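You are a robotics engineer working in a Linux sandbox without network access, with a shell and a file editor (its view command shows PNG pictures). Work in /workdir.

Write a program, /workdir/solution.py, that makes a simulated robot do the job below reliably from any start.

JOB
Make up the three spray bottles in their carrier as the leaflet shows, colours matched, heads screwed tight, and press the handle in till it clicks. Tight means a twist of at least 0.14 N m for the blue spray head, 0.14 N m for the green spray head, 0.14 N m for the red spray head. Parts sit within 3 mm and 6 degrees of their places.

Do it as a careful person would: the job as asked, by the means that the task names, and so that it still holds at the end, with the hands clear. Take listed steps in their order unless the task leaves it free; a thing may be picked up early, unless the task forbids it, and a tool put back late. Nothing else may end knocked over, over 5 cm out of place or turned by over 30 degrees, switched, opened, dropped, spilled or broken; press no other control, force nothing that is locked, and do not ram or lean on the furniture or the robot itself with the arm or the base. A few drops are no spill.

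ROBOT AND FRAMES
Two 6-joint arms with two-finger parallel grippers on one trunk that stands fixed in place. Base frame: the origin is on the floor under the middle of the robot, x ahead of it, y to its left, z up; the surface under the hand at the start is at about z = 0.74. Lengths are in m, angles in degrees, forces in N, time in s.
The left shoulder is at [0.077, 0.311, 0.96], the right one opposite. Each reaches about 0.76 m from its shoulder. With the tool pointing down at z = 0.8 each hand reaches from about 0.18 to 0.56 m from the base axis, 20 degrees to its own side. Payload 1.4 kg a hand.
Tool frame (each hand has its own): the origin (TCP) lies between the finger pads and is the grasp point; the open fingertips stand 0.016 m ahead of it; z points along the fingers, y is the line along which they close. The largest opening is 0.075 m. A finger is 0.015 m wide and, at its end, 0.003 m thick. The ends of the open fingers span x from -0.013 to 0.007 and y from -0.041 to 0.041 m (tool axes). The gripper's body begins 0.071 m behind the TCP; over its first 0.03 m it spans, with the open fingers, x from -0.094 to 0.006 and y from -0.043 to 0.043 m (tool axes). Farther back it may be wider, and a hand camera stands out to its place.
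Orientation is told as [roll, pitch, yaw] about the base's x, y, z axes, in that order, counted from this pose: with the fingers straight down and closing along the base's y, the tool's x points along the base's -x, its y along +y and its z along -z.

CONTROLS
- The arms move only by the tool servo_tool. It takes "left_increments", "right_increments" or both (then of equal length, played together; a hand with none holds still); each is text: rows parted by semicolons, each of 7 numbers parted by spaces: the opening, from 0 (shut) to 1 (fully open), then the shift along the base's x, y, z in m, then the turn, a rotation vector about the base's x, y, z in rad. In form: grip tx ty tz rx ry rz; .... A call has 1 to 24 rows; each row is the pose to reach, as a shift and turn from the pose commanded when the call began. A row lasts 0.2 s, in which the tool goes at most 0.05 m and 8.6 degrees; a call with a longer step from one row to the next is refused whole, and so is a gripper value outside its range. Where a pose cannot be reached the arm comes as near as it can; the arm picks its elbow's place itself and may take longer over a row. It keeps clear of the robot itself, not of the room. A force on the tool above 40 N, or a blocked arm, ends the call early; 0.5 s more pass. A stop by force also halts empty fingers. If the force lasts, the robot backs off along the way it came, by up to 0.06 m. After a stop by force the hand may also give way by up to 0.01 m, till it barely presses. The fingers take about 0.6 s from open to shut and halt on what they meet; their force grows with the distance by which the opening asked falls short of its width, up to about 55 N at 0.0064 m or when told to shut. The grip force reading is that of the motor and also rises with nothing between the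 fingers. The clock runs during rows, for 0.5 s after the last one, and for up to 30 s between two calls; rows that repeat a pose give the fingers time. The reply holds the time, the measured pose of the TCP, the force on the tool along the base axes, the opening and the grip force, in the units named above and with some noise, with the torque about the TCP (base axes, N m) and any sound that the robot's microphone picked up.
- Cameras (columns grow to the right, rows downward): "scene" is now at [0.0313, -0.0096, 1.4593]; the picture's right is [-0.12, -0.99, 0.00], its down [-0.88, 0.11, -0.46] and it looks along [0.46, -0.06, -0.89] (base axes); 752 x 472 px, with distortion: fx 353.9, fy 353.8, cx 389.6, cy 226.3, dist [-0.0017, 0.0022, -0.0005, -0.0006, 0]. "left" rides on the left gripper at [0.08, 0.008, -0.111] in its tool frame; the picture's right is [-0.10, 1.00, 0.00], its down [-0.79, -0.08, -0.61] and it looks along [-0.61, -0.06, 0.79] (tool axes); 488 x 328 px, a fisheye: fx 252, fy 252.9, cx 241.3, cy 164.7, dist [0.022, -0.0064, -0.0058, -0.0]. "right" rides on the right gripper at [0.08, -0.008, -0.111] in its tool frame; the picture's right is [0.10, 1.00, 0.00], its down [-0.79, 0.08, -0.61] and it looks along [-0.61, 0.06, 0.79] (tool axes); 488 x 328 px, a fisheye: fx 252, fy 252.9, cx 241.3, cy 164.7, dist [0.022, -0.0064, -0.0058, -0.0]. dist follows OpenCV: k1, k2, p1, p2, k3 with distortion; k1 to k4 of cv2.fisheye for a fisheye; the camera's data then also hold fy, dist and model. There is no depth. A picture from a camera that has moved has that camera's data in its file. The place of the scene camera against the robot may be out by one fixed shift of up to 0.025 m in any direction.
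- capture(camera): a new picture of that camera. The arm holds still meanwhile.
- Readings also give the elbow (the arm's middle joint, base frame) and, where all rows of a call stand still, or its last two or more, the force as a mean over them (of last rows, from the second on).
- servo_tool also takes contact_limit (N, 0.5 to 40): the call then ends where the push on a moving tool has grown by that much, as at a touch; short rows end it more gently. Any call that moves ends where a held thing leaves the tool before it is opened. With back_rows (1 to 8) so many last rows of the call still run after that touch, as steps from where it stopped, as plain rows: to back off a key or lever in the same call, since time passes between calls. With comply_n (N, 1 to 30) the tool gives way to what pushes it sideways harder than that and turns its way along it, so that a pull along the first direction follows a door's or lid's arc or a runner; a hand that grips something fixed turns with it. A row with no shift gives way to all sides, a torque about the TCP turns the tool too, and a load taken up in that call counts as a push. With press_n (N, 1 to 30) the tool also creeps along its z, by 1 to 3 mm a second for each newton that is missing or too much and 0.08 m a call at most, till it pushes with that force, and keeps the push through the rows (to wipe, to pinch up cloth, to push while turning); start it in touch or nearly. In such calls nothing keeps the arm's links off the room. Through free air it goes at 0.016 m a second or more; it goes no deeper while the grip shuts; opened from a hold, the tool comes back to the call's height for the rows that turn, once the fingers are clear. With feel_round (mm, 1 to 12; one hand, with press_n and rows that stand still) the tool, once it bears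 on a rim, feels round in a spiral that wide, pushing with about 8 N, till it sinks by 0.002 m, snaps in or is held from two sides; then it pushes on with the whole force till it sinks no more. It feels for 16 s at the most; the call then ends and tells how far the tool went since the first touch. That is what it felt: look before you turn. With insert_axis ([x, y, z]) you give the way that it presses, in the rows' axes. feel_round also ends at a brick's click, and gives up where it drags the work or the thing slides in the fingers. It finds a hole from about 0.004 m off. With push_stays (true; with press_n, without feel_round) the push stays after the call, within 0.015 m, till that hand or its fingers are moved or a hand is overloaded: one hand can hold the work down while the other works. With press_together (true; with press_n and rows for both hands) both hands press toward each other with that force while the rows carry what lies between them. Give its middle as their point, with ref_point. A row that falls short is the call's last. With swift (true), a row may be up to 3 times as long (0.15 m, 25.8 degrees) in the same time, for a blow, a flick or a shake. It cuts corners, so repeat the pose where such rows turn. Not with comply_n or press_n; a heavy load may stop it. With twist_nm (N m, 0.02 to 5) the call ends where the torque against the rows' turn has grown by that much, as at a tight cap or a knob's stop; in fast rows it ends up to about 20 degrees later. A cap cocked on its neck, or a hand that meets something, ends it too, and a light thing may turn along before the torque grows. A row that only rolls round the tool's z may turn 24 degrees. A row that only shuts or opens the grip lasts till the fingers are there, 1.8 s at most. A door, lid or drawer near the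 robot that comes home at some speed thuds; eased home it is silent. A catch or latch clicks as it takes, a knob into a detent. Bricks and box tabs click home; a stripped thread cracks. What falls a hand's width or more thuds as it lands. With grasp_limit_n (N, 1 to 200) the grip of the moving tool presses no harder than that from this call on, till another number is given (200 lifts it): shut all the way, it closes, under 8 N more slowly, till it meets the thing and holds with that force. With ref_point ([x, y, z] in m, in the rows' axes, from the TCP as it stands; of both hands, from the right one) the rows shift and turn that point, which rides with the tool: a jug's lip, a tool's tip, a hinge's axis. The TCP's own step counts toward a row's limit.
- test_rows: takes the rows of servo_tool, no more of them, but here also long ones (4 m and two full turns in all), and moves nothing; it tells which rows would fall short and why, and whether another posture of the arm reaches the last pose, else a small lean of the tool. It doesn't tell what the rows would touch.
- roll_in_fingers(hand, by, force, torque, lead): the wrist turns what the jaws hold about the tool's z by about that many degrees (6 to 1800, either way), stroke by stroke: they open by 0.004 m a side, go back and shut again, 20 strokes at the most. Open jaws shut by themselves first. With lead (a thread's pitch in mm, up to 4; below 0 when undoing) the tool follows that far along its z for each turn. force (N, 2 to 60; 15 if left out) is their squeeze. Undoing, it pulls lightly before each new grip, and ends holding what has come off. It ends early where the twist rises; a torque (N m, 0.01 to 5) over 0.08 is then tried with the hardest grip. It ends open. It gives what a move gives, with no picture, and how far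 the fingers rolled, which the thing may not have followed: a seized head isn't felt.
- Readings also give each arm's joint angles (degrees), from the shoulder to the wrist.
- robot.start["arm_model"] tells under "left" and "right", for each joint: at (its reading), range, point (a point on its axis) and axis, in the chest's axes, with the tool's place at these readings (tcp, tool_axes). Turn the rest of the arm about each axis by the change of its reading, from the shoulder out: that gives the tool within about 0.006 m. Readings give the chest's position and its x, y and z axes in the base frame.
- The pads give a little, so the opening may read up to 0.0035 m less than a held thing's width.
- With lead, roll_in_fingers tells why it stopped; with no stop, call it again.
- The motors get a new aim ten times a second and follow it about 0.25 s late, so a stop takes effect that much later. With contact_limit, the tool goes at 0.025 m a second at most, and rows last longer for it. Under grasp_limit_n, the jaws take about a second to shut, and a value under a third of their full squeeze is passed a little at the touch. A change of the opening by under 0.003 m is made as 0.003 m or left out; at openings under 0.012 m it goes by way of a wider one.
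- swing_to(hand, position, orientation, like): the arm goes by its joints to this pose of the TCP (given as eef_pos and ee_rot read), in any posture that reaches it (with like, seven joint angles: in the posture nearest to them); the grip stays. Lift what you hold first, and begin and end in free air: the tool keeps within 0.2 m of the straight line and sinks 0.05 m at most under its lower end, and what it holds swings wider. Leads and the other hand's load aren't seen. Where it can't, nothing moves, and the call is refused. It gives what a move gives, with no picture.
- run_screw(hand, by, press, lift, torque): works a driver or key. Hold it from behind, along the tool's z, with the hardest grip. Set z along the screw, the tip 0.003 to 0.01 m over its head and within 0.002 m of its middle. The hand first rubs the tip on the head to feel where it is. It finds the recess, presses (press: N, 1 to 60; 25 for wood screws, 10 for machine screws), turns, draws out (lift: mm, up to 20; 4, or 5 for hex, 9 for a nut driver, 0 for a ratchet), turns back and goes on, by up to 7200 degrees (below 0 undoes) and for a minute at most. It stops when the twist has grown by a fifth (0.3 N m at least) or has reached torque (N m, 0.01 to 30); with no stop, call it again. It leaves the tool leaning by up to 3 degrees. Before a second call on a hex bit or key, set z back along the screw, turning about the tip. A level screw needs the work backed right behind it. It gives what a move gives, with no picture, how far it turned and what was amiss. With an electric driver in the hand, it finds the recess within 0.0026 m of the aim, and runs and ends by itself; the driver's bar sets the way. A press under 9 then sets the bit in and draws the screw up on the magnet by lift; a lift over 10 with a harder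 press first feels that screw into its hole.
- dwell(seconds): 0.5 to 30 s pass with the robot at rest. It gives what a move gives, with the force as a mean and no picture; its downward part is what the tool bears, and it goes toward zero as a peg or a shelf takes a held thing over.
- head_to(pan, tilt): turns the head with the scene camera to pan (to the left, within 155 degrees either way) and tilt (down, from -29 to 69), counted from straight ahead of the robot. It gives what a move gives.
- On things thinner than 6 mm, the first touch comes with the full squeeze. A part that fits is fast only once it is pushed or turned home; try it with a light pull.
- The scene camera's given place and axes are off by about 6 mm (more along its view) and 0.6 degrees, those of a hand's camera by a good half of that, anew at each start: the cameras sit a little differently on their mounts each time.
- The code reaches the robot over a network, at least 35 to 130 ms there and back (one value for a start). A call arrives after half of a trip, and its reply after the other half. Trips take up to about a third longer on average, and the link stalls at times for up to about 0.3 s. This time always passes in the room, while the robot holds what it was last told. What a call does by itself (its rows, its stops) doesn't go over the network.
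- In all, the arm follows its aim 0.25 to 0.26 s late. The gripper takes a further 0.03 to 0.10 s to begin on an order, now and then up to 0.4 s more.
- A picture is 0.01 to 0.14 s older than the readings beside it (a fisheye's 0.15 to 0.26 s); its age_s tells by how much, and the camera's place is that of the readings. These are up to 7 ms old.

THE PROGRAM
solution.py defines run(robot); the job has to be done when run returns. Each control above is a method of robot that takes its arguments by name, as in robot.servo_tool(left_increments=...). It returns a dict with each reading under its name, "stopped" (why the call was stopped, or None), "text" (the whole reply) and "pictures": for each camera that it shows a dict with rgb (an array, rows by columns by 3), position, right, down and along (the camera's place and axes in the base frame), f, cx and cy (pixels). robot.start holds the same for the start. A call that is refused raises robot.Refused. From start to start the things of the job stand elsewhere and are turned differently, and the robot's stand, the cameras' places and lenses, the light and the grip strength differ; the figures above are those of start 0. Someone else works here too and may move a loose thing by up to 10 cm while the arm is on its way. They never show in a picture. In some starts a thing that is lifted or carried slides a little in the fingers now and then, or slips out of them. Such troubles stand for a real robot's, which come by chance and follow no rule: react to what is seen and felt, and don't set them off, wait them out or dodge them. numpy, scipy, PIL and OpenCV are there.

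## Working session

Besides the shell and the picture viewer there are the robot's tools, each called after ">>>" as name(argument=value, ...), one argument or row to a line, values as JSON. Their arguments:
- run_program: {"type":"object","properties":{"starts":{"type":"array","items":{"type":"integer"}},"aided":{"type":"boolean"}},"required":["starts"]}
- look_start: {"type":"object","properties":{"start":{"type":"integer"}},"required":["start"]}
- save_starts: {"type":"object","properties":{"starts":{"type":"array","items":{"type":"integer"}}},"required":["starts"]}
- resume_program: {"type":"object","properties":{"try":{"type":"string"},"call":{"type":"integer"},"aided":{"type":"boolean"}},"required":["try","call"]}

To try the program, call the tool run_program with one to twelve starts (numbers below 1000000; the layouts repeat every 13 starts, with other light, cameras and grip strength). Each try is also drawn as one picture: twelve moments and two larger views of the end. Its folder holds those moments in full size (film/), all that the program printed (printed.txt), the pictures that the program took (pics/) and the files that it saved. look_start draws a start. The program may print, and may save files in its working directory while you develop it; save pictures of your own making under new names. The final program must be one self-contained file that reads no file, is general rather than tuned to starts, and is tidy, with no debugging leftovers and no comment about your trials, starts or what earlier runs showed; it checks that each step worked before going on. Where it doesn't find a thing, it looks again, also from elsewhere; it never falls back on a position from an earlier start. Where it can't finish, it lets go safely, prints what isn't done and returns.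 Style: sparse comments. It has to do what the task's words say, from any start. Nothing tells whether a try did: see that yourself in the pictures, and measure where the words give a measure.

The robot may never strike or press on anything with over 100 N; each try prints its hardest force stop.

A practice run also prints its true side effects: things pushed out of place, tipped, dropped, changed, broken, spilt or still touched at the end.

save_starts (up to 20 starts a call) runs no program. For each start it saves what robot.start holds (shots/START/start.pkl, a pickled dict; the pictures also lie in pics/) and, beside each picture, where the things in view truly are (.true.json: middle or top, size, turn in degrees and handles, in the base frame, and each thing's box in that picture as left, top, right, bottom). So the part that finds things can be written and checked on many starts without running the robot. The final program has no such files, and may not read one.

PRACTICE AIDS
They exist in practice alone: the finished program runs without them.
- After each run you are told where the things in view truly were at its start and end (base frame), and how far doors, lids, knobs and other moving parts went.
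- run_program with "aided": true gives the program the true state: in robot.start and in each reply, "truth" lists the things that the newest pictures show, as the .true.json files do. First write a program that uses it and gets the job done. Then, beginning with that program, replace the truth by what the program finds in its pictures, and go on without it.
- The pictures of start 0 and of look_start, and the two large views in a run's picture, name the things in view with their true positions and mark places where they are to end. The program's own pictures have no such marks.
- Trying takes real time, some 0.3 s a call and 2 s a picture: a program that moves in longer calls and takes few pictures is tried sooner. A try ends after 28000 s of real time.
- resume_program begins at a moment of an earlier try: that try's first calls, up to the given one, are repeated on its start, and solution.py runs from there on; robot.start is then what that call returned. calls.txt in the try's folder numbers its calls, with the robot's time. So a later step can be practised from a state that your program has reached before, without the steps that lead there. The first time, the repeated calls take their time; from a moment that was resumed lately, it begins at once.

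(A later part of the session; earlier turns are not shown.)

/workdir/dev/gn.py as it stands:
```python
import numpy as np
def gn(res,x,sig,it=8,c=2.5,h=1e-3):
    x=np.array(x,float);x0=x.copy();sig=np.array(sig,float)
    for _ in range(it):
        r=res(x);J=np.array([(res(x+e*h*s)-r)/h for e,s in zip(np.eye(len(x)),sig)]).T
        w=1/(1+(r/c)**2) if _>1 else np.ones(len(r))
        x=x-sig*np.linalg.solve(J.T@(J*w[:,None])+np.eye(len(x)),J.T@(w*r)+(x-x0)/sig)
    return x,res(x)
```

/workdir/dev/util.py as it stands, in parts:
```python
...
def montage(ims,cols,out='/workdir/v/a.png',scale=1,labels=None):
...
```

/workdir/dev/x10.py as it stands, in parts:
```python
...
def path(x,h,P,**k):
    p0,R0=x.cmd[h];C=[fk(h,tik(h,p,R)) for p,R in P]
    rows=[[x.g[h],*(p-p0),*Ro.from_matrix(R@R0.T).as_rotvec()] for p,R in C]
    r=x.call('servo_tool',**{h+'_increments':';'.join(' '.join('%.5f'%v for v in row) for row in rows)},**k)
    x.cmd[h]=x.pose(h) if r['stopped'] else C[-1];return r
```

```bash
cd /workdir && cat dev/x_base.py && cat dev/util.py && cat dev/x17.py
```

```text
import numpy as np, pickle, time, math
from scipy.spatial.transform import Rotation as Ro
np.set_printoptions(precision=4, suppress=True, linewidth=160)
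DOWN=np.diag([-1.,1.,-1.])
def rx(a): c,s=math.cos(a),math.sin(a); return np.array([[1,0,0],[0,c,-s],[0,s,c]])
def ry(a): c,s=math.cos(a),math.sin(a); return np.array([[c,0,s],[0,1,0],[-s,0,c]])
def rz(a): c,s=math.cos(a),math.sin(a); return np.array([[c,-s,0],[s,c,0],[0,0,1]])
D=math.pi/180
SG={'right':1,'left':-1}
LO=np.array([-148,-88,2,-88,2,-118.]);HI=np.array([173,118,175,88,178,118.])
def fk(side,q):
    s=SG[side];q=np.radians(q)
    R=rz(s*q[0]);p=np.array([.06,-.3*s,.96])+R@[.02,0,0]
    R=R@ry(q[1]);p=p+R@[0,0,.264]
    R=R@ry(q[2]-np.pi/2);p=p+R@[.245,0,.06]
    R=R@ry(q[3]-np.pi/2);p=p+R@[0,0,-.074]
    R=R@rx(-s*(q[4]-np.pi/2))@rz(-s*q[5])@DOWN
    return p+R@[.044,0,.1663],R
def ik(side,p,R):
    s=SG[side];W=np.asarray(p)-R@[.044,0,.1663]-[.06,-.3*s,.96]
    a1=math.atan2(W[1],W[0]);M=rz(-a1)@R@DOWN
    phi,b,c=Ro.from_matrix(M).as_euler('YXZ')
    r=math.hypot(W[0],W[1])-.02+.074*math.sin(phi);h=W[2]+.074*math.cos(phi)
    L1,L2=.264,math.hypot(.245,.06);d=math.hypot(r,h)
    cc=(d*d-L1*L1-L2*L2)/(2*L1*L2)
    if abs(cc)>1: return None
    e=math.acos(cc);q2=math.atan2(r,h)-math.atan2(L2*math.sin(e),L1+L2*math.cos(e));q3=e+math.atan2(.06,.245)
    q=np.degrees([s*a1,q2,q3,phi+np.pi-q2-q3,np.pi/2-s*b,-s*c])
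    return q
def ok(q,m=2): return q is not None and (q>LO+m).all() and (q<HI-m).all()
def rpy2R(e): return Ro.from_euler('xyz',e,degrees=True).as_matrix()@DOWN
def R2rpy(R): return Ro.from_matrix(R@DOWN).as_euler('xyz',degrees=True)
def tool(yaw,tilt=0,roll=0): return rz(yaw*D)@ry(-tilt*D)@DOWN@rz(roll*D)
def joints(r,side): return np.delete(np.array(r[side+'_joint angles']),2)
class X:
    def __init__(s,robot,verbose=False):
        s.rb=robot;s.r=robot.start if 't' in robot.start else robot.dwell(seconds=.5);s.log=[];s.v=verbose
        s.cmd={h:(np.array(s.r[h+'_eef_pos']),rpy2R(s.r[h+'_ee_rot'])) for h in SG}
        s.g={h:0 if s.r[h+'_grip_force']>3 else min(1,s.r[h+'_opening']/.075) for h in SG}
    def call(s,name,**k):
        t=time.time();r=getattr(s.rb,name)(**k);s.r={**s.r,**r}
        s.log.append((name,k,r))
        if s.v: print('>>',name,{a:b for a,b in k.items() if 'incr' not in a},'%.1fs'%(time.time()-t),list(r.get('pictures',{})),'\n',r['text'])
        return r
    def pose(s,h): return np.array(s.r[h+'_eef_pos']),rpy2R(s.r[h+'_ee_rot'])
    def go(s,h,p=None,R=None,g=None,step=.04,ang=8,hold=0,**k):
        p0,R0=s.cmd[h];p=p0 if p is None else np.asarray(p,float);R=R0 if R is None else R
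        if g is not None: s.g[h]=g
        w=Ro.from_matrix(R@R0.T).as_rotvec();n=max(1,math.ceil(max(np.linalg.norm(p-p0)/step,np.linalg.norm(w)/D/ang)))
        if n+hold>24:
            s.go(h,(p+p0)/2,Ro.from_rotvec(w/2).as_matrix()@R0,step=step,ang=ang,**k);return s.go(h,p,R,step=step,ang=ang,hold=hold,**k)
        rows=[[s.g[h],*((p-p0)*min(1,i/n)),*(w*min(1,i/n))] for i in range(1,n+hold+1)]
        r=s.call('servo_tool',**{h+'_increments':';'.join(' '.join('%.5f'%v for v in row) for row in rows)},**k)
        s.cmd[h]=(p,R)
        if r['stopped']: s.cmd[h]=s.pose(h)
        return r
    def swing(s,h,p,R):
        q=ik(h,p,R)
        if not ok(q): print('no ik',h,p,q);return None
        r=s.call('swing_to',hand=h,position=[float(v) for v in p],orientation=[float(v) for v in R2rpy(R)],like=[float(v) for v in np.insert(q,2,0)])
        s.cmd[h]=(np.asarray(p,float),R);return r
    def save(s,n='log.pkl'): pickle.dump((s.rb.start,s.log),open(n,'wb'))
def jmove(x,h,q1,hold=2,g=None):
    p0,R0=x.cmd[h];q0=ik(h,p0,R0)
    if g is not None: x.g[h]=g
    n=1
    while True:
        P=[fk(h,q0+(q1-q0)*i/n) for i in range(n+1)]
        if all(np.linalg.norm(a[0]-b[0])<.045 and Ro.from_matrix(a[1]@b[1].T).magnitude()<8*D for a,b in zip(P,P[1:])): break
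        n+=1
    P=P[1:]+[P[-1]]*hold
    while P:
        C,P=P[:20],P[20:];p0,R0=x.cmd[h]
        rows=[[x.g[h],*(p-p0),*Ro.from_matrix(R@R0.T).as_rotvec()] for p,R in C]
        r=x.call('servo_tool',**{h+'_increments':';'.join(' '.join('%.5f'%v for v in row) for row in rows)})
        x.cmd[h]=C[-1]
        odd=[k for k in r if 'reach' in k or 'clear' in k]
        if r['stopped'] or odd:
            print('STOP',r['stopped'],[(k,r[k]) for k in odd]);x.cmd[h]=x.pose(h);break
    return r
HULL=np.array([[0,.045,.018],[0,-.045,.018],[-.1,.06,-.07],[-.1,-.06,-.07],[.1,0,-.10],[.1,0,-.14],[-.09,0,-.2],[0,0,-.2]])
def chain(side,q):
    s=SG[side];q=np.radians(q);A=[];P=[]
    p=np.array([.06,-.3*s,.96]);A.append([0,0,s]);P.append(p)
    R=rz(s*q[0]);p=p+R@[.02,0,0];A.append(R[:,1]);P.append(p)
    R=R@ry(q[1]);p=p+R@[0,0,.264];A.append(R[:,1]);P.append(p)
    R=R@ry(q[2]-np.pi/2);p=p+R@[.245,0,.06];A.append(R[:,1]);P.append(p)
    R=R@ry(q[3]-np.pi/2);p=p+R@[0,0,-.074];A.append(-s*R[:,0]);P.append(p)
    R=R@rx(-s*(q[4]-np.pi/2));A.append(-s*R[:,2]);P.append(p)
    R=R@rz(-s*q[5])@DOWN
    return np.array(A,float),np.array(P),p+R@[.044,0,.1663],R
def grav(side,q):
    A,P,p,R=chain(side,q)
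    M=[(1,1.4,(P[1]+P[2])/2),(2,1.0,(P[2]+P[3])/2),(3,.45,(P[3]+P[4])/2),(4,.4,P[4]+R[:,2]*.02),(5,.75,P[4]+R@[.008,0,.08])]
    return np.array([sum(A[j]@np.cross(c-P[j],[0,0,-9.81*m]) for k,m,c in M if k>=j) for j in range(6)])
CAL2={'right':np.array([-0.06,0.41,-0.39,-1.54,-0.33,2.01,-8.2,-2.02,-0.69,3.55,-0.51,0.63,0.03,-0.09,0]),'left':np.array([-0.14,-0.02,-0.03,2.09,-0.62,-1.85,8.72,-0.72,-3.63,1.05,-3.22,-5.92,-0.03,-0.16,0.08])}
SAG=np.array([0,.032,-.007,.381,.206,0])
def tfk(h,q):
    y=CAL2[h];p,R=fk(h,q+y[:6]+SAG*grav(h,q));return p+y[6:9]*1e-3,R
def tik(h,p,R):
    y=CAL2[h];q=ik(h,np.asarray(p)-y[6:9]*1e-3,R)
    if q is None: return None
    return q-y[:6]-SAG*grav(h,q)
def tpose(x,h): return tfk(h,ik(h,*x.pose(h)))
def tcam(h,r,pic):
    p0,R0=np.array(r[h+'_eef_pos']),rpy2R(r[h+'_ee_rot']);p,R=tfk(h,ik(h,p0,R0));y=CAL2[h]
    Rc=np.c_[pic['right'],pic['down'],pic['along']]
    return p+R@(R0.T@(pic['position']-p0)+y[9:12]*1e-3),R@Ro.from_rotvec(y[12:15]*D).as_matrix()@R0.T@Rc
def tj(x,h,p,R,**k):
    q=tik(h,p,R)
    if not ok(q,1): print('NO IK',h,p,q);return None
    return jmove(x,h,q,**k)
def tl(x,h,p,R,**k):
    q=tik(h,p,R)
    if not ok(q,1): print('NO IK',h,p,q);return None
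    return x.go(h,*fk(h,q),**k)
def az(h,p): return math.degrees(math.atan2(p[1]+.3*SG[h],p[0]-.06))
def show(x,h,tag=''):
    r=x.r;p,R=tpose(x,h);print(tag,'#%d t=%.1f'%(len(x.log),r['t']),p,R2rpy(R).round(1),'F',r[h+'_force'],'T',r[h+'_ft_torque'],'open',r[h+'_opening'],r[h+'_grip_force'],{k:v for k,v in x.log[-1][2].items() if v and k not in ('text','truth','pictures','t') and not k.startswith(('left_','right_','chest','head pan')) and 'allow' not in k and not k.startswith('stopped')},(x.log[-1][2]['stopped'] or '')[:70])
def truth(x,*names,cam='scene'):
    r=x.call('capture',camera=cam)
    for t in r['truth']:
        if any(n in t['name'] for n in names): print('    TRUE',t['name'],t['centre'],t.get('yaw'),t.get('tilt'),t.get('foot_top_z'),{k:v for k,v in t.items() if k not in ('name','centre','yaw','tilt','foot_top_z','size','box')})
    return {t['name']:t for t in r['truth']}
import pickle, numpy as np, cv2, glob, json
from PIL import Image, ImageDraw
def montage(ims,cols,out='/workdir/v/a.png',scale=1,labels=None):
    ims=[Image.open(i) if isinstance(i,str) else Image.fromarray(np.ascontiguousarray(i)) if isinstance(i,np.ndarray) else i for i in ims]
    ims=[i.convert('RGB').resize((int(i.width*scale),int(i.height*scale)),Image.LANCZOS) if scale!=1 else i.convert('RGB') for i in ims]
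    w=max(i.width for i in ims);h=max(i.height for i in ims);rows=-(-len(ims)//cols)
    W=Image.new('RGB',(w*cols,h*rows))
    for k,i in enumerate(ims):
        W.paste(i,((k%cols)*w,(k//cols)*h))
        if labels: ImageDraw.Draw(W).text(((k%cols)*w+3,(k//cols)*h+3),str(labels[k]),fill=(255,255,0))
    W.save(out)
def shots(run):
    st,log=pickle.load(open(f'/workdir/runs/{run}/log.pkl','rb'));last=st;out=[]
    for i,(n,k,r) in enumerate(log):
        if n=='capture': out.append(dict(i=i+1,cam=k['camera'],pic=r['pictures'][k['camera']],r=last,truth=r.get('truth')))
        elif 't' in r: last=r
    return st,out
K=np.array([280,280,280,14,14,14.])
def jt(h,q,F,T=(0,0,0)):
    a,P,t,_=chain(h,q);return np.array([a[j]@(np.cross(t-P[j],F)+T) for j in range(6)])
def qrows(x,h,Q,**k):
    p0,R0=x.cmd[h];C=[fk(h,q) for q in Q]
    rows=[[x.g[h],*(p-p0),*Ro.from_matrix(R@R0.T).as_rotvec()] for p,R in C]
    r=x.call('servo_tool',**{h+'_increments':';'.join(' '.join('%.5f'%v for v in row) for row in rows)},**k)
    x.cmd[h]=x.pose(h) if r['stopped'] else C[-1];return r
def press(x,g,p0,R,Fs):
    qc=ik(g,*x.cmd[g])
    for F in Fs:
        z=tpose(x,g)[0][2];qd=tik(g,np.r_[p0[:2],z],R);qn=qd-jt(g,qd,[0,0,F])/K/D
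        r=qrows(x,g,[qc+(qn-qc)*min(1,i/3) for i in range(1,6)]);qc=qn;show(x,g,'F=%d'%F);truth(x,'carrying',cam='right')
        q=ik(g,*x.pose(g));print('   ',(q-qc).round(2),jt(g,q,np.array(r[g+'_force']),r[g+'_ft_torque']).round(2))
        if r['stopped'] or r.get('heard'): return True
def run(robot):
    x=X(robot);g='right';x.call('dwell',seconds=.5)
    tj(x,g,np.array([.3,-.13,.98]),tool(55,55),g=1);g='left'
    R=tool(-44,20);c=np.array([.394,.008,.970]);tj(x,g,c+[-.03,.03,.06],R,g=.6);tl(x,g,c+up*.03,R);tl(x,g,c,R,hold=2);x.go(g,g=0,hold=4,grasp_limit_n=200);show(x,g,'grip');truth(x,'carrying',cam='right')
    p0,R=tpose(x,g)
    if not press(x,g,p0,R,(5,10,15,20,25,30,34)):
        press(x,g,p0,R,(15,2));R=rz(-44*D)@R;tl(x,g,p0,R,ang=5)
        press(x,g,p0,R,(5,10,15,20,25,30,34))
    x.save()
```

```bash
cd /workdir && cat dev/sfm.py dev/lm.py dev/kfit.py dev/kfit2.py dev/ortho.py; cat shots/0/pics/000_scene.true.json | head -c 5000
```

```text
import sys;sys.path.insert(0,'/workdir/dev')
from util import *
from x_base import *
import scipy.sparse as sp, scipy.sparse.linalg as spl
def unproj(pic,uv):
    uv=np.asarray(uv,float).reshape(-1,2)
    x=(uv-[pic['cx'],pic['cy']])/[pic['f'],pic['fy']];k=pic['dist']
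    if pic['model']=='fisheye':
        rd=np.linalg.norm(x,axis=1)+1e-12;th=rd.copy()
        for _ in range(8):
            t2=th*th;th=rd/(1+t2*(k[0]+t2*(k[1]+t2*(k[2]+t2*k[3]))))
        return np.c_[x*(np.sin(th)/rd)[:,None],np.cos(th)]
    y=cv2.undistortPoints(x.reshape(-1,1,2),np.eye(3),np.array(k)).reshape(-1,2);y=np.c_[y,np.ones(len(y))]
    return y/np.linalg.norm(y,axis=1)[:,None]
def proj(pic,X):
    X=np.asarray(X,float).reshape(-1,3);k=pic['dist']
    if pic['model']=='fisheye':
        r=np.hypot(X[:,0],X[:,1])+1e-12;th=np.arctan2(r,X[:,2]);t2=th*th
        x=X[:,:2]*(th*(1+t2*(k[0]+t2*(k[1]+t2*(k[2]+t2*k[3]))))/r)[:,None]
    else:
        a,b=X[:,0]/X[:,2],X[:,1]/X[:,2];r2=a*a+b*b;g=1+r2*(k[0]+r2*(k[1]+r2*k[4]))
        x=np.c_[a*g+2*k[2]*a*b+k[3]*(r2+2*a*a),b*g+k[2]*(r2+2*b*b)+2*k[3]*a*b]
    return x*[pic['f'],pic['fy']]+[pic['cx'],pic['cy']]
def campose(pic):
    R=np.c_[pic['right'],pic['down'],pic['along']];u,_,v=np.linalg.svd(R);return np.array(pic['position'],float),u@v
def skew(v):
    S=np.zeros(v.shape[:-1]+(3,3));S[...,0,1]=-v[...,2];S[...,0,2]=v[...,1];S[...,1,0]=v[...,2];S[...,1,2]=-v[...,0];S[...,2,0]=-v[...,1];S[...,2,1]=v[...,0];return S
def main(run):
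    st,S=shots(run)
    S=[s for s in S if s['r'][('left' if s['cam']=='scene' else s['cam'])+'_opening']>.07]
    masks={}
    for h in SG:
        A=np.array([cv2.cvtColor(s['pic']['rgb'],cv2.COLOR_RGB2GRAY) for s in S if s['cam']==h])
        m=(np.percentile(A,80,axis=0)<np.percentile(A,60)*.75).astype(np.uint8);m[:110,60:-60]=0
        masks[h]=255*(1-cv2.dilate(m,np.ones((9,9),np.uint8)))
    sift=cv2.SIFT_create(1500,contrastThreshold=.02,enable_precise_upscale=True)
    for s in S:
        g=cv2.cvtColor(s['pic']['rgb'],cv2.COLOR_RGB2GRAY)
        k,d=sift.detectAndCompute(g,masks.get(s['cam']));s['uv']=np.array([p.pt for p in k]);d=np.sqrt(d/d.sum(1)[:,None]);s['d']=d;s['b']=unproj(s['pic'],s['uv'])
        s['p'],s['R']=campose(s['pic'])
    par={}
    def find(a):
        while par.setdefault(a,a)!=a: par[a]=par[par[a]];a=par[a]
        return a
    for i,a in enumerate(S):
        for j,b in enumerate(S[:i]):
            G=a['d']@b['d'].T;o=np.argmax(G,1);best=G[np.arange(len(G)),o];back=np.argmax(G,0);G[np.arange(len(G)),o]=-1
            m=np.where((np.sqrt(np.maximum(2-2*best,0))<.72*np.sqrt(2-2*G.max(1)))&(back[o]==np.arange(len(G))))[0]
            if len(m)<20: continue
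            A=a['b'][m];B=b['b'][o[m]]
            E,inl=cv2.findEssentialMat(A[:,:2]/A[:,2:],B[:,:2]/B[:,2:],np.eye(3),cv2.RANSAC,.99,.005)
            if E is None or inl.sum()<18: continue
            for u in m[inl.ravel()>0]: par[find((i,u))]=find((j,o[u]))
    tr={}
    for k in list(par): tr.setdefault(find(k),[]).append(k)
    obs=[];X=[]
    for t in tr.values():
        c=np.bincount([i for i,_ in t]);t=[e for e in t if c[e[0]]==1]
        if len(t)<4: continue
        P=np.array([S[i]['p'] for i,_ in t]);B=np.array([S[i]['R']@S[i]['b'][u] for i,u in t])
        if np.ptp(P,axis=0).max()<.08: continue
        best=None
        for d in np.geomspace(.1,4,25):
            x=(P+B*d).mean(0);v=x-P;e=np.median(np.linalg.norm(v/np.linalg.norm(v,axis=1)[:,None]-B,axis=1))
            if best is None or e<best[0]: best=(e,x)
        for i,u in t: obs.append((i,len(X),*S[i]['b'][u]))
        X.append(best[1])
    obs=np.array(obs);X=np.array(X);ci=obs[:,0].astype(int);pi=obs[:,1].astype(int);b=obs[:,2:]
    e1=np.cross(b,[0,1,0]);e1/=np.linalg.norm(e1,axis=1)[:,None];Tn=np.stack([e1,np.cross(b,e1)],1)*252
    P=np.array([s['p'] for s in S]);R=np.array([s['R'] for s in S]);P0=P.copy();n=len(S)
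    for it,sig in enumerate([20]*6+[5]*5+[2]*5+[.5]*10):
        v=X[pi]-P[ci];d=np.linalg.norm(v,axis=1);u=v/d[:,None];Tw=Tn@R[ci].transpose(0,2,1)
        r=np.einsum('nij,nj->ni',Tw,u);rn=np.linalg.norm(r,axis=1);w=1/np.sqrt(1+(rn/sig)**2)
        JX=Tw@(np.eye(3)-u[:,:,None]*u[:,None])/d[:,None,None];JR=Tw@skew(u)
        Jc=np.concatenate([-JX,JR],2)*w[:,None,None];JX=JX*w[:,None,None];r=r*w[:,None]
        U=np.zeros((n,6,6));np.add.at(U,ci,Jc.transpose(0,2,1)@Jc);gc=np.zeros((n,6));np.add.at(gc,ci,np.einsum('nij,ni->nj',Jc,r))
        V=np.zeros((len(X),3,3));np.add.at(V,pi,JX.transpose(0,2,1)@JX);gx=np.zeros((len(X),3));np.add.at(gx,pi,np.einsum('nij,ni->nj',JX,r))
        V+=np.eye(3)*(np.trace(V,axis1=1,axis2=2)[:,None,None]*1e-3*(sig/20)+1e-2);Vi=np.linalg.inv(V)
        U[:,:3,:3]+=np.eye(3)*1e3;gc[:,:3]+=(P-P0)*1e3;U+=np.eye(6)*10
        W=np.zeros((n,6,len(X),3));W[ci,:,pi,:]=Jc.transpose(0,2,1)@JX;W=W.reshape(6*n,len(X),3)
        WV=np.einsum('apj,pjk->apk',W,Vi).reshape(6*n,-1);W=W.reshape(6*n,-1)
        H=sp.block_diag(list(U)).toarray()-WV@W.T;dc=-np.linalg.solve(H,gc.ravel()-WV@gx.ravel())
        dX=-np.einsum('pjk,pk->pj',Vi,gx+(W.T@dc).reshape(-1,3));dc=dc.reshape(n,6)
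        lim=np.linalg.norm(X-P.mean(0),axis=1)*.3;dX*=np.minimum(1,lim/np.linalg.norm(dX,axis=1))[:,None]
        X+=dX;P+=dc[:,:3];R=Ro.from_rotvec(dc[:,3:]).as_matrix()@R
    print(run,len(X),len(obs),'med',np.median(rn),'inl',(rn<1).mean(),'min per cam',np.sort(np.bincount(ci[rn<1],minlength=n))[:6])
    cnt=np.bincount(ci[rn<1],minlength=n)
    for s,p,r_,c in zip(S,P,R,cnt):
        s['P']=p;s['Rs']=r_;s['n']=c
        for k in ('d','uv','b'): del s[k]
    pickle.dump((S,X),open(f'/workdir/dev/sfm_{run}.pkl','wb'))
if __name__=='__main__':
    for r in sys.argv[1:]: main(r)
import sys;sys.path.insert(0,'/workdir/dev')
from sfm import *
from scipy.optimize import least_squares
from scipy.ndimage import map_coordinates
def circ(c,r,n=48,ax=None):
    a=np.arange(n)*2*np.pi/n;return np.asarray(c)+r*np.c_[np.cos(a),np.sin(a),0*a]
def chroma(rgb,k):
    I=rgb.astype(np.float32);return I[...,k]-np.delete(I,k,2).max(2)
def edge(F,uv,nv,w,sign):
    s=np.arange(-w,w+.01,.5);pts=uv[:,None]+nv[:,None]*s[:,None]
    v=map_coordinates(F,[pts[...,1],pts[...,0]],order=1,cval=np.nan);g=np.nan_to_num(-sign*(v[:,2:]-v[:,:-2]),nan=-99)
    k=np.clip(g.argmax(1),2,g.shape[1]-3);i=np.arange(len(k));G=np.maximum(np.stack([g[i,k+d] for d in (-2,-1,0,1,2)],1)-.3*g[i,k][:,None],0)
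    return s[1:-1][k]+(G@np.arange(-2,3))/(G.sum(1)+1e-9)*.5,g[i,k]*np.isfinite(v).all(1)
def rings(T,geo):
    c=np.array(T['bottle carrier']['centre']);y=T['bottle carrier']['yaw']*D;out=[]
    for k,a in ((0,-30),(1,-150),(2,90)):
        out.append((k,c+[geo[0]*np.cos(y+a*D),geo[0]*np.sin(y+a*D),.02],geo[1]))
    for k,n in enumerate(('red','green','blue')):
        t=T[n+' neck ring']
    return out
if __name__=='__main__':
  for run in sys.argv[1:]:
    S,X=pickle.load(open(f'/workdir/dev/sfm_{run}.pkl','rb'));S=[s for s in S if s['n']>25]
    T={t['name']:t for s in S for t in s['truth']}
    A=np.array([s['P'] for s in S]);B=np.array([s['p'] for s in S]);R0=Ro.align_vectors(B-B.mean(0),A-A.mean(0))[0]
    x=np.r_[R0.as_rotvec(),B.mean(0)-R0.apply(A.mean(0)),1,.056,.036,0,0,0,0]
    def cams(x): R=Ro.from_rotvec(x[:3]).as_matrix();return [(x[6]*R@s['P']+x[3:6],R@s['Rs']) for s in S]
    c=np.array(T['bottle carrier']['centre']);y=T['bottle carrier']['yaw']*D
    def model(x):
        M=[(k,c+[x[7]*np.cos(y+x[9]+a*D),x[7]*np.sin(y+x[9]+a*D),.02+x[12]],x[8]) for k,a in ((0,-30),(1,-150),(2,90))]
        for k,n in enumerate(('red','green','blue')):
            t=T.get(n+' neck ring')
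            if t and t['tilt']==0: M.append((k,np.array(t['centre']),0))
        return M
    F=[[cv2.GaussianBlur(chroma(s['pic']['rgb'],k),(0,0),.6) for k in range(3)] for s in S]
    for w in (10,10,8,6,4,3,3,2):
        O=[]
        for i,(s,(p,R)) in enumerate(zip(S,cams(x))):
            for m,(k,cc,r) in enumerate(model(x)):
                if r:
                    uv=proj(s['pic'],(circ(cc,r)-p)@R);t=np.roll(uv,1,0)-np.roll(uv,-1,0);nv=np.c_[t[:,1],-t[:,0]];nv/=np.linalg.norm(nv,axis=1)[:,None];nv*=np.sign((nv*(uv-uv.mean(0))).sum(1))[:,None]
                    d,g=edge(F[i][k],uv,nv,w,1);ok_=g>9
                    if ok_.sum()>20: O.append((i,m,ok_,(uv+nv*d[:,None])[ok_],nv[ok_]))
                elif w<5:
                    u=proj(s['pic'],(cc-p)@R)[0];rad=int(.03/np.linalg.norm(cc-p)*s['pic']['f']);a,b=u.round().astype(int)
                    if min(a,b)<rad or a+rad>=F[i][k].shape[1] or b+rad>=F[i][k].shape[0] or ((cc-p)@R)[2]<0: continue
                    W=(F[i][k][b-rad:b+rad+1,a-rad:a+rad+1]-20)>0
                    if W.sum()<rad*rad*.5 or W[0].any() or W[-1].any() or W[:,0].any() or W[:,-1].any(): continue
                    yy,xx=np.nonzero(W);mo=cv2.moments(cv2.convexHull(np.c_[xx,yy].astype(np.int32)))
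                    O.append((i,m,None,np.array([mo['m10'],mo['m01']])/mo['m00']+[a-rad,b-rad],None))
        def res(x):
            C=cams(x);M=model(x);r=[x[9:10]*100,x[10:12],x[12:]*1e5]
            if w>4: r.append([(x[6]-1)*1e4])
            for i,m,ok_,uv,nv in O:
                p,R=C[i]
                if nv is None: r.append((proj(S[i]['pic'],(M[m][1]-p)@R)[0]-uv)*2)
                else: r.append(((proj(S[i]['pic'],(circ(M[m][1],M[m][2])[ok_]-p)@R)-uv)*nv).sum(1))
            return np.concatenate(r)
        o=least_squares(res,x,loss='cauchy',f_scale=w/6,max_nfev=6,x_scale='jac');x=o.x
    print(run,x,np.median(abs(o.fun)),len(O),sum(e[2] is None for e in O))
    for s,(p,R) in zip(S,cams(x)): s['Pt']=p;s['Rt']=R
    pickle.dump(S,open(f'/workdir/dev/cal_{run}.pkl','wb'))
import sys;sys.path.insert(0,'/workdir/dev')
from sfm import *
from scipy.optimize import least_squares
def chain(side,q):
    s=SG[side];q=np.radians(q);A=[];P=[]
    p=np.array([.06,-.3*s,.96]);A.append([0,0,s]);P.append(p)
    R=rz(s*q[0]);p=p+R@[.02,0,0];A.append(R[:,1]);P.append(p)
    R=R@ry(q[1]);p=p+R@[0,0,.264];A.append(R[:,1]);P.append(p)
    R=R@ry(q[2]-np.pi/2);p=p+R@[.245,0,.06];A.append(R[:,1]);P.append(p)
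    R=R@ry(q[3]-np.pi/2);p=p+R@[0,0,-.074];A.append(-s*R[:,0]);P.append(p)
    R=R@rx(-s*(q[4]-np.pi/2));A.append(-s*R[:,2]);P.append(p)
    R=R@rz(-s*q[5])@DOWN
    return np.array(A,float),np.array(P),p+R@[.044,0,.1663],R
def grav(side,q):
    A,P,p,R=chain(side,q)
    M=[(1,1.4,(P[1]+P[2])/2),(2,1.0,(P[2]+P[3])/2),(3,.45,(P[3]+P[4])/2),(4,.4,P[4]+R[:,2]*.02),(5,.75,P[4]+R@[.008,0,.08])]
    return np.array([sum(A[j]@np.cross(c-P[j],[0,0,-9.81*m]) for k,m,c in M if k>=j) for j in range(6)])
def data(run,h):
    S=[s for s in pickle.load(open(f'/workdir/dev/cal_{run}.pkl','rb')) if s['cam']==h and s['n']>50]
    st,log=pickle.load(open(f'/workdir/runs/{run}/log.pkl','rb'));Q=[joints(st,h)]
    for n,k,r in log: Q.append(joints(r,h) if 't' in r else Q[-1])
    for s in S:
        s['q']=joints(s['r'],h);d=np.zeros(6)
        for j in range(6):
            for i in range(s['i'],-1,-1):
                if abs(Q[i][j]-s['q'][j])>.7: d[j]=np.sign(s['q'][j]-Q[i][j]);break
        s['dir']=d;s['tau']=grav(h,s['q'])
    return S
if __name__=='__main__':
  for run in sys.argv[2:]:
    for h in SG:
        S=data(run,h);mode=sys.argv[1]
        def res(x):
            out=[]
            for s in S:
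                p0,R0=fk(h,s['q']);dq=x[:6]+x[18:24]*s['tau']*('g' in mode)+x[24:30]*s['dir']*('d' in mode)+x[30:36]*np.tanh(s['tau']/.1)*('s' in mode)+x[36:42]*(s['q']-[30,10,90,60,90,0])/57.3*('k' in mode)
                p,R=fk(h,s['q']+dq)
                Rb=Ro.from_rotvec(x[9:12]*D).as_matrix();b=np.array([.06,-.3*SG[h],.96]);p=Rb@(p-b)+b+x[6:9]*1e-3;R=Rb@R
                c=p+R@(R0.T@(s['p']-p0)+x[12:15]*1e-3);Rc=R@Ro.from_rotvec(x[15:18]*D).as_matrix()@R0.T@s['R']
                out.append(np.r_[(s['Pt']-c)*1e3,Ro.from_matrix(s['Rt']@Rc.T).as_rotvec()/D*4])
            return np.r_[np.ravel(out),x*.03]
        o=least_squares(res,np.zeros(42),loss='soft_l1');x=o.x;r=o.fun[:-42].reshape(-1,6)
        print(run,h,'rms mm',(1.48*np.median(abs(r[:,:3]),0)).round(2),'deg',(1.48*np.median(abs(r[:,3:]),0)/4).round(2))
        print('   off',x[:6].round(1),'base',x[6:12].round(1),'mount',x[12:18].round(1));print('   ',*[(n,x[i:i+6].round(2)) for n,i in (('g',18),('d',24),('s',30),('k',36)) if n in mode])
import sys;sys.path.insert(0,'/workdir/dev')
from kfit import *
from gn import gn
runs=['004_start2','004_start3','004_start15']
DS=[(r,h,data(r,h)) for r in runs for h in SG]
def res(x):
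    out=[];G=x[:12]
    for n,(run,h,S) in enumerate(DS):
        y=x[12+n*15:27+n*15]
        for s in S:
            p0,R0=fk(h,s['q']);dq=y[:6]+G[:6]*s['tau']+G[6:12]*s['dir']
            p,R=fk(h,s['q']+dq);p=p+y[6:9]*1e-3
            c=p+R@(R0.T@(s['p']-p0)+y[9:12]*1e-3);Rc=R@Ro.from_rotvec(y[12:15]*D).as_matrix()@R0.T@s['R']
            out.append(np.r_[(s['Pt']-c)*1e3,Ro.from_matrix(s['Rt']@Rc.T).as_rotvec()/D*4]*2)
    return np.ravel(out)
pri=np.r_[[1]*6,[.3]*6,np.tile([.3,.5,.5,4,4,4,20,20,20,3.5,3.5,3.5,.35,.35,.35],len(DS))]
x,r=gn(res,np.zeros(len(pri)),pri,5);r=r.reshape(-1,6)/2
print(1.48*np.median(abs(r),0),x[:12].round(3))
for n,(run,h,S) in enumerate(DS): print(run,h,x[12+n*15:27+n*15].round(2).tolist())
print(grav('right',[0,30,80,70,90,0]),grav('right',[0,30,80,10,90,0]),grav('right',[0,30,80,70,50,0]))
import sys;sys.path.insert(0,'/workdir/dev')
from sfm import *
def ortho(pic,cam,o,u,v,ur,vr,ppm=5,grid=10):
    p,R=cam;a=np.arange(ur[0],ur[1],1/ppm);b=np.arange(vr[1],vr[0],-1/ppm)
    A,B=np.meshgrid(a,b);X=np.asarray(o)+A[...,None]*1e-3*np.asarray(u)+B[...,None]*1e-3*np.asarray(v)
    uv=proj(pic,(X.reshape(-1,3)-p)@R).reshape(A.shape+(2,)).astype(np.float32)
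    im=cv2.remap(pic['rgb'],uv[...,0],uv[...,1],cv2.INTER_CUBIC);im=(255*(im/255.)**.75).astype(np.uint8);ov=im.copy()
    for g in range(-300,1200,grid):
        if ur[0]<=g<ur[1]: x=int((g-ur[0])*ppm);cv2.line(ov,(x,0),(x,9999),(255,255,0),1)
        if vr[0]<g<=vr[1]: y=int((vr[1]-g)*ppm);cv2.line(ov,(0,y),(9999,y),(255,255,0),1)
    im=cv2.addWeighted(im,.7,ov,.3,0)
    for g in range(-300,1200,grid):
        if ur[0]<=g<ur[1] and g%(2*grid)==0: cv2.putText(im,str(g),(int((g-ur[0])*ppm),12),0,.4,(255,0,255),1)
        if vr[0]<g<=vr[1]: cv2.putText(im,str(g),(0,int((vr[1]-g)*ppm)),0,.4,(255,0,255),1)
    return im
def facing(s,o,ur,vr,**k):
    cam=tcam(s['cam'],s['r'],s['pic']);d=np.asarray(o)-cam[0];u=np.cross(d,[0,0,1]);u/=np.linalg.norm(u)
    return ortho(s['pic'],cam,o,u,[0,0,1],ur,vr,**k)
{"time_s": 0.0, "things": [{"name": "bottle carrier", "centre": [0.358, -0.072, 0.769], "size": [0.194, 0.194, 0.04], "yaw": -1.0, "tilt": 0, "foot_top_z": [0.749, 0.789], "box": [364, 189, 456, 276]}, {"name": "blue spray bottle", "centre": [0.436, 0.234, 0.815], "size": [0.052, 0.052, 0.133], "yaw": 29.0, "tilt": 0, "foot_top_z": [0.749, 0.882], "box": [243, 181, 281, 229]}, {"name": "blue neck ring", "centre": [0.386, 0.336, 0.752], "size": [0.04, 0.04, 0.011], "yaw": -22.0, "tilt": 22, "foot_top_z": [0.738, 0.767], "box": [213, 234, 231, 253]}, {"name": "dip tube", "centre": [0.522, 0.25, 0.823], "size": [0.024, 0.024, 0.137], "yaw": -90.0, "tilt": 0, "foot_top_z": [0.754, 0.891], "box": [239, 147, 260, 178]}, {"name": "green spray bottle", "centre": [0.462, 0.326, 0.815], "size": [0.052, 0.052, 0.133], "yaw": 34.0, "tilt": 0, "foot_top_z": [0.749, 0.882], "box": [196, 175, 241, 223]}, {"name": "green neck ring", "centre": [0.623, 0.241, 0.754], "size": [0.04, 0.04, 0.011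], "yaw": 153.0, "tilt": 0, "foot_top_z": [0.749, 0.76], "box": [260, 145, 276, 161]}, {"name": "dip tube", "centre": [0.522, 0.19, 0.822], "size": [0.024, 0.024, 0.137], "yaw": -90.0, "tilt": 0, "foot_top_z": [0.754, 0.891], "box": [269, 144, 286, 176]}, {"name": "red spray bottle", "centre": [0.437, 0.11, 0.815], "size": [0.052, 0.052, 0.133], "yaw": -91.0, "tilt": 0, "foot_top_z": [0.749, 0.882], "box": [305, 173, 337, 222]}, {"name": "red neck ring", "centre": [0.322, 0.192, 0.754], "size": [0.04, 0.04, 0.011], "yaw": -90.0, "tilt": 0, "foot_top_z": [0.749, 0.76], "box": [278, 253, 298, 272]}, {"name": "dip tube", "centre": [0.522, 0.13, 0.822], "size": [0.024, 0.024, 0.137], "yaw": -90.0, "tilt": 0, "foot_top_z": [0.754, 0.891], "box": [297, 142, 313, 173]}, {"name": "blue spray head", "centre": [0.333, -0.5, 0.754], "size": [0.084, 0.034, 0.068], "yaw": 170.0, "tilt": 98, "foot_top_z": [0.731, 0.778], "box": [582, 204, 621, 240]}, {"name": "green spray head", "centre": [0.517, 0.005, 0.763], "size": [0.084, 0.034, 0.068], "yaw": 120.0, "tilt": 98, "foot_top_z": [0.74, 0.787], "box": [345, 159, 385, 192]}, {"name": "red spray head", "centre": [0.434, -0.447, 0.763], "size": [0.084, 0.034, 0.068], "yaw": -98.0, "tilt": 94, "foot_top_z": [0.735, 0.791], "box": [547, 168, 583, 200]}, {"name": "carrying handle", "centre": [0.517, -0.28, 0.864], "size": [0.084, 0.022, 0.221], "yaw": -90.0, "tilt": 0, "foot_top_z": [0.754, 0.975], "box": [490, 91, 533, 131]}, {"name": "brown carton right bottom flap", "centre": [0.334, 0.62, 0.744], "handles": [[0.304, 0.644, 0.744]], "moves": "turns", "axis": [0.0, 1.0, -0.03], "pivot": [0.372, 0.62, 0.744], "now": -0.0, "shut_open": [90.0, 0.0], "box": [112, 263, 121, 297]}, {"name": "drying rack", "centre": [0.372, -0.315, 0.759], "size":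 [0.22, 0.07, 0.02], "yaw": -90.0, "tilt": 0, "foot_top_z": [0.749, 0.769], "box": [463, 197, 567, 236]}]}
```

View /workdir/start0/pics/000_scene.png

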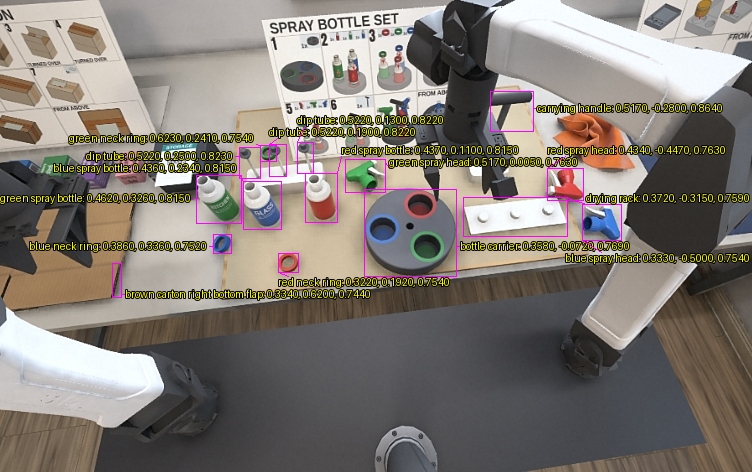

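```bash
cd /workdir && python -c "
import sys;sys.path.insert(0,'dev')
from util import *
ims=[Image.open(f'shots/{i}/pics/000_scene.png').crop((60,30,752,380)) for i in range(1,13)]
montage(ims,3,'v/a.png',labels=range(1,13))
for i in range(13):
    T={}
    for c in ('scene','left','right'):
        for t in json.load(open(f'shots/{i}/pics/000_{c}.true.json'))['things']: T[t['name']+str(t['centre'] if 'tube' in t['name'] else '')]=t
    print(i,' | '.join('%s %.3f %.3f %.3f y%d t%d'%(''.join(w[0] for w in t['name'].replace('spray ','').replace('neck ','').split()),*t['centre'],t.get('yaw',0),t.get('tilt',0)) for t in T.values() if any(k in t['name'] for k in ('spray','ring','carr','rack'))))
"

```

```text
0 bc 0.358 -0.072 0.769 y-1 t0 | bb 0.436 0.234 0.815 y29 t0 | br 0.386 0.336 0.752 y-22 t22 | gb 0.462 0.326 0.815 y34 t0 | gr 0.623 0.241 0.754 y153 t0 | rb 0.437 0.110 0.815 y-91 t0 | rr 0.322 0.192 0.754 y-90 t0 | bh 0.333 -0.500 0.754 y170 t98 | gh 0.517 0.005 0.763 y120 t98 | rh 0.434 -0.447 0.763 y-98 t94 | ch 0.517 -0.280 0.864 y-90 t0 | dr 0.372 -0.315 0.759 y-90 t0
1 bc 0.413 -0.015 0.769 y11 t0 | bb 0.402 0.226 0.815 y-111 t0 | br 0.349 0.367 0.753 y149 t23 | gb 0.507 0.350 0.815 y-136 t0 | gr 0.329 0.179 0.754 y-89 t0 | rb 0.466 0.142 0.815 y0 t0 | rr 0.383 0.300 0.754 y-92 t0 | bh 0.411 -0.404 0.766 y-91 t96 | gh 0.469 -0.178 0.766 y49 t97 | rh 0.506 -0.368 0.763 y-111 t98 | ch 0.573 -0.249 0.864 y-90 t0 | dr 0.428 -0.283 0.759 y-90 t0
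2 bc 0.394 0.008 0.769 y-88 t0 | bb 0.336 0.415 0.815 y97 t0 | br 0.333 0.314 0.754 y-27 t0 | gb 0.613 0.348 0.815 y100 t0 | gr 0.346 0.241 0.754 y35 t0 | rb 0.439 0.161 0.815 y-44 t0 | rr 0.466 0.429 0.752 y-109 t19 | bh 0.416 -0.274 0.768 y86 t109 | gh 0.370 -0.152 0.791 y0 t0 | rh 0.353 -0.373 0.761 y-45 t105 | ch 0.526 -0.191 0.864 y-90 t0 | dr 0.381 -0.227 0.759 y-90 t0
3 bc 0.439 0.004 0.769 y98 t0 | bb 0.407 0.243 0.815 y0 t0 | br 0.322 0.314 0.754 y-90 t0 | gb 0.381 0.467 0.765 y-3 t91 | gr 0.595 0.276 0.754 y-166 t0 | rb 0.431 0.470 0.765 y177 t91 | rr 0.322 0.242 0.754 y-90 t0 | bh 0.400 -0.417 0.759 y-118 t91 | gh 0.401 -0.217 0.768 y-47 t88 | rh 0.529 -0.346 0.763 y95 t98 | ch 0.517 -0.230 0.864 y-90 t0 | dr 0.372 -0.265 0.759 y-90 t0
4 bc 0.558 -0.026 0.769 y-46 t0 | bb 0.377 0.151 0.815 y44 t0 | br 0.220 0.160 0.754 y14 t0 | gb 0.314 0.277 0.815 y-28 t0 | gr 0.405 0.017 0.754 y-44 t0 | rb 0.469 0.105 0.815 y-161 t0 | rr 0.310 0.034 0.754 y-80 t0 | bh 0.702 -0.064 0.763 y-136 t98 | gh 0.597 -0.194 0.763 y-129 t99 | rh 0.665 -0.301 0.763 y-83 t98 | ch 0.787 -0.110 0.864 y-46 t0
5 bc 0.423 -0.111 0.769 y-90 t0 | bb 0.621 0.206 0.815 y19 t0 | br 0.288 0.262 0.754 y-115 t0 | gb 0.313 0.115 0.815 y-155 t0 | gr 0.301 0.044 0.754 y-169 t0 | rb 0.439 0.098 0.815 y-21 t0 | rr 0.281 -0.047 0.754 y-164 t0 | bh 0.482 -0.451 0.763 y28 t98 | gh 0.429 -0.278 0.768 y64 t109 | rh 0.354 -0.380 0.771 y-132 t104 | ch 0.526 -0.331 0.864 y-90 t0
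6 bc 0.404 -0.124 0.769 y154 t0 | bb 0.443 0.102 0.815 y-30 t0 | br 0.341 0.208 0.754 y91 t0 | gb 0.448 0.338 0.766 y-3 t90 | gr 0.371 0.053 0.754 y-92 t0 | rb 0.585 -0.099 0.815 y11 t0 | rr 0.347 0.118 0.754 y-103 t0 | bh 0.411 -0.493 0.768 y-17 t109 | gh 0.480 -0.482 0.763 y-102 t98 | rh 0.392 -0.347 0.773 y150 t102 | ch 0.554 -0.352 0.864 y-92 t0
7 bc 0.468 -0.198 0.769 y94 t0 | bb 0.377 -0.021 0.815 y164 t0 | br 0.495 0.152 0.754 y142 t0 | gb 0.361 0.259 0.766 y-177 t90 | gr 0.307 -0.234 0.754 y-114 t0 | rb 0.284 0.154 0.815 y-75 t0 | rr 0.273 0.031 0.754 y-50 t0 | bh 0.307 -0.391 0.763 y-145 t98 | gh 0.389 -0.385 0.774 y83 t100 | rh 0.392 -0.516 0.772 y90 t102 | ch 0.522 -0.444 0.864 y-90 t0 | dr 0.378 -0.480 0.759 y-90 t0
8 bc 0.462 -0.160 0.769 y-90 t0 | bb 0.474 0.085 0.815 y-75 t0 | br 0.384 0.185 0.754 y-60 t0 | gb 0.492 0.169 0.815 y-124 t0 | gr 0.328 -0.075 0.754 y-178 t0 | rb 0.457 0.010 0.815 y0 t0 | rr 0.325 0.088 0.754 y-178 t0 | bh 0.356 -0.566 0.758 y-34 t108 | gh 0.377 -0.346 0.767 y106 t86 | rh 0.522 -0.492 0.763 y13 t98 | ch 0.567 -0.380 0.864 y-90 t0
9 bc 0.546 -0.034 0.769 y-45 t0 | bb 0.380 0.344 0.815 y-130 t0 | br 0.269 0.133 0.754 y-173 t0 | gb 0.293 0.235 0.815 y-149 t0 | gr 0.391 0.018 0.754 y12 t0 | rb 0.374 0.125 0.815 y87 t0 | rr 0.430 0.079 0.754 y52 t0 | gh 0.573 -0.239 0.763 y117 t98 | rh 0.690 -0.250 0.791 y45 t0 | ch 0.776 -0.115 0.864 y-45 t0
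10 bc 0.433 -0.149 0.769 y-13 t0 | bb 0.595 0.188 0.815 y-59 t0 | br 0.592 0.115 0.754 y-18 t0 | gb 0.431 0.165 0.815 y-8 t0 | gr 0.255 -0.023 0.754 y68 t0 | rb 0.439 0.020 0.815 y-173 t0 | rr 0.364 0.018 0.754 y2 t0 | bh 0.412 -0.513 0.763 y-104 t98 | gh 0.500 -0.475 0.763 y-172 t98 | rh 0.394 -0.393 0.767 y-89 t86 | ch 0.489 -0.386 0.864 y-92 t0
11 bc 0.462 -0.060 0.769 y-90 t0 | bb 0.392 0.201 0.815 y-172 t0 | br 0.332 0.277 0.754 y6 t0 | gb 0.477 0.248 0.815 y-119 t0 | gr 0.372 0.072 0.754 y-89 t0 | rb 0.457 0.110 0.815 y0 t0 | bh 0.510 -0.437 0.763 y140 t98 | gh 0.454 -0.199 0.765 y71 t97 | rh 0.341 -0.337 0.764 y24 t93 | ch 0.567 -0.280 0.864 y-90 t0 | dr 0.422 -0.315 0.759 y-90 t0
12 bc 0.512 -0.110 0.769 y-90 t0 | bb 0.507 0.143 0.815 y0 t0 | br 0.421 0.244 0.754 y-99 t0 | gb 0.492 0.246 0.815 y-161 t0 | gr 0.369 -0.110 0.754 y179 t0 | rb 0.471 0.047 0.815 y87 t0 | rr 0.582 0.295 0.751 y39 t16 | bh 0.395 -0.438 0.763 y-124 t98 | gh 0.384 -0.325 0.763 y93 t98 | rh 0.501 -0.284 0.771 y58 t105 | ch 0.617 -0.330 0.864 y-90 t0
```

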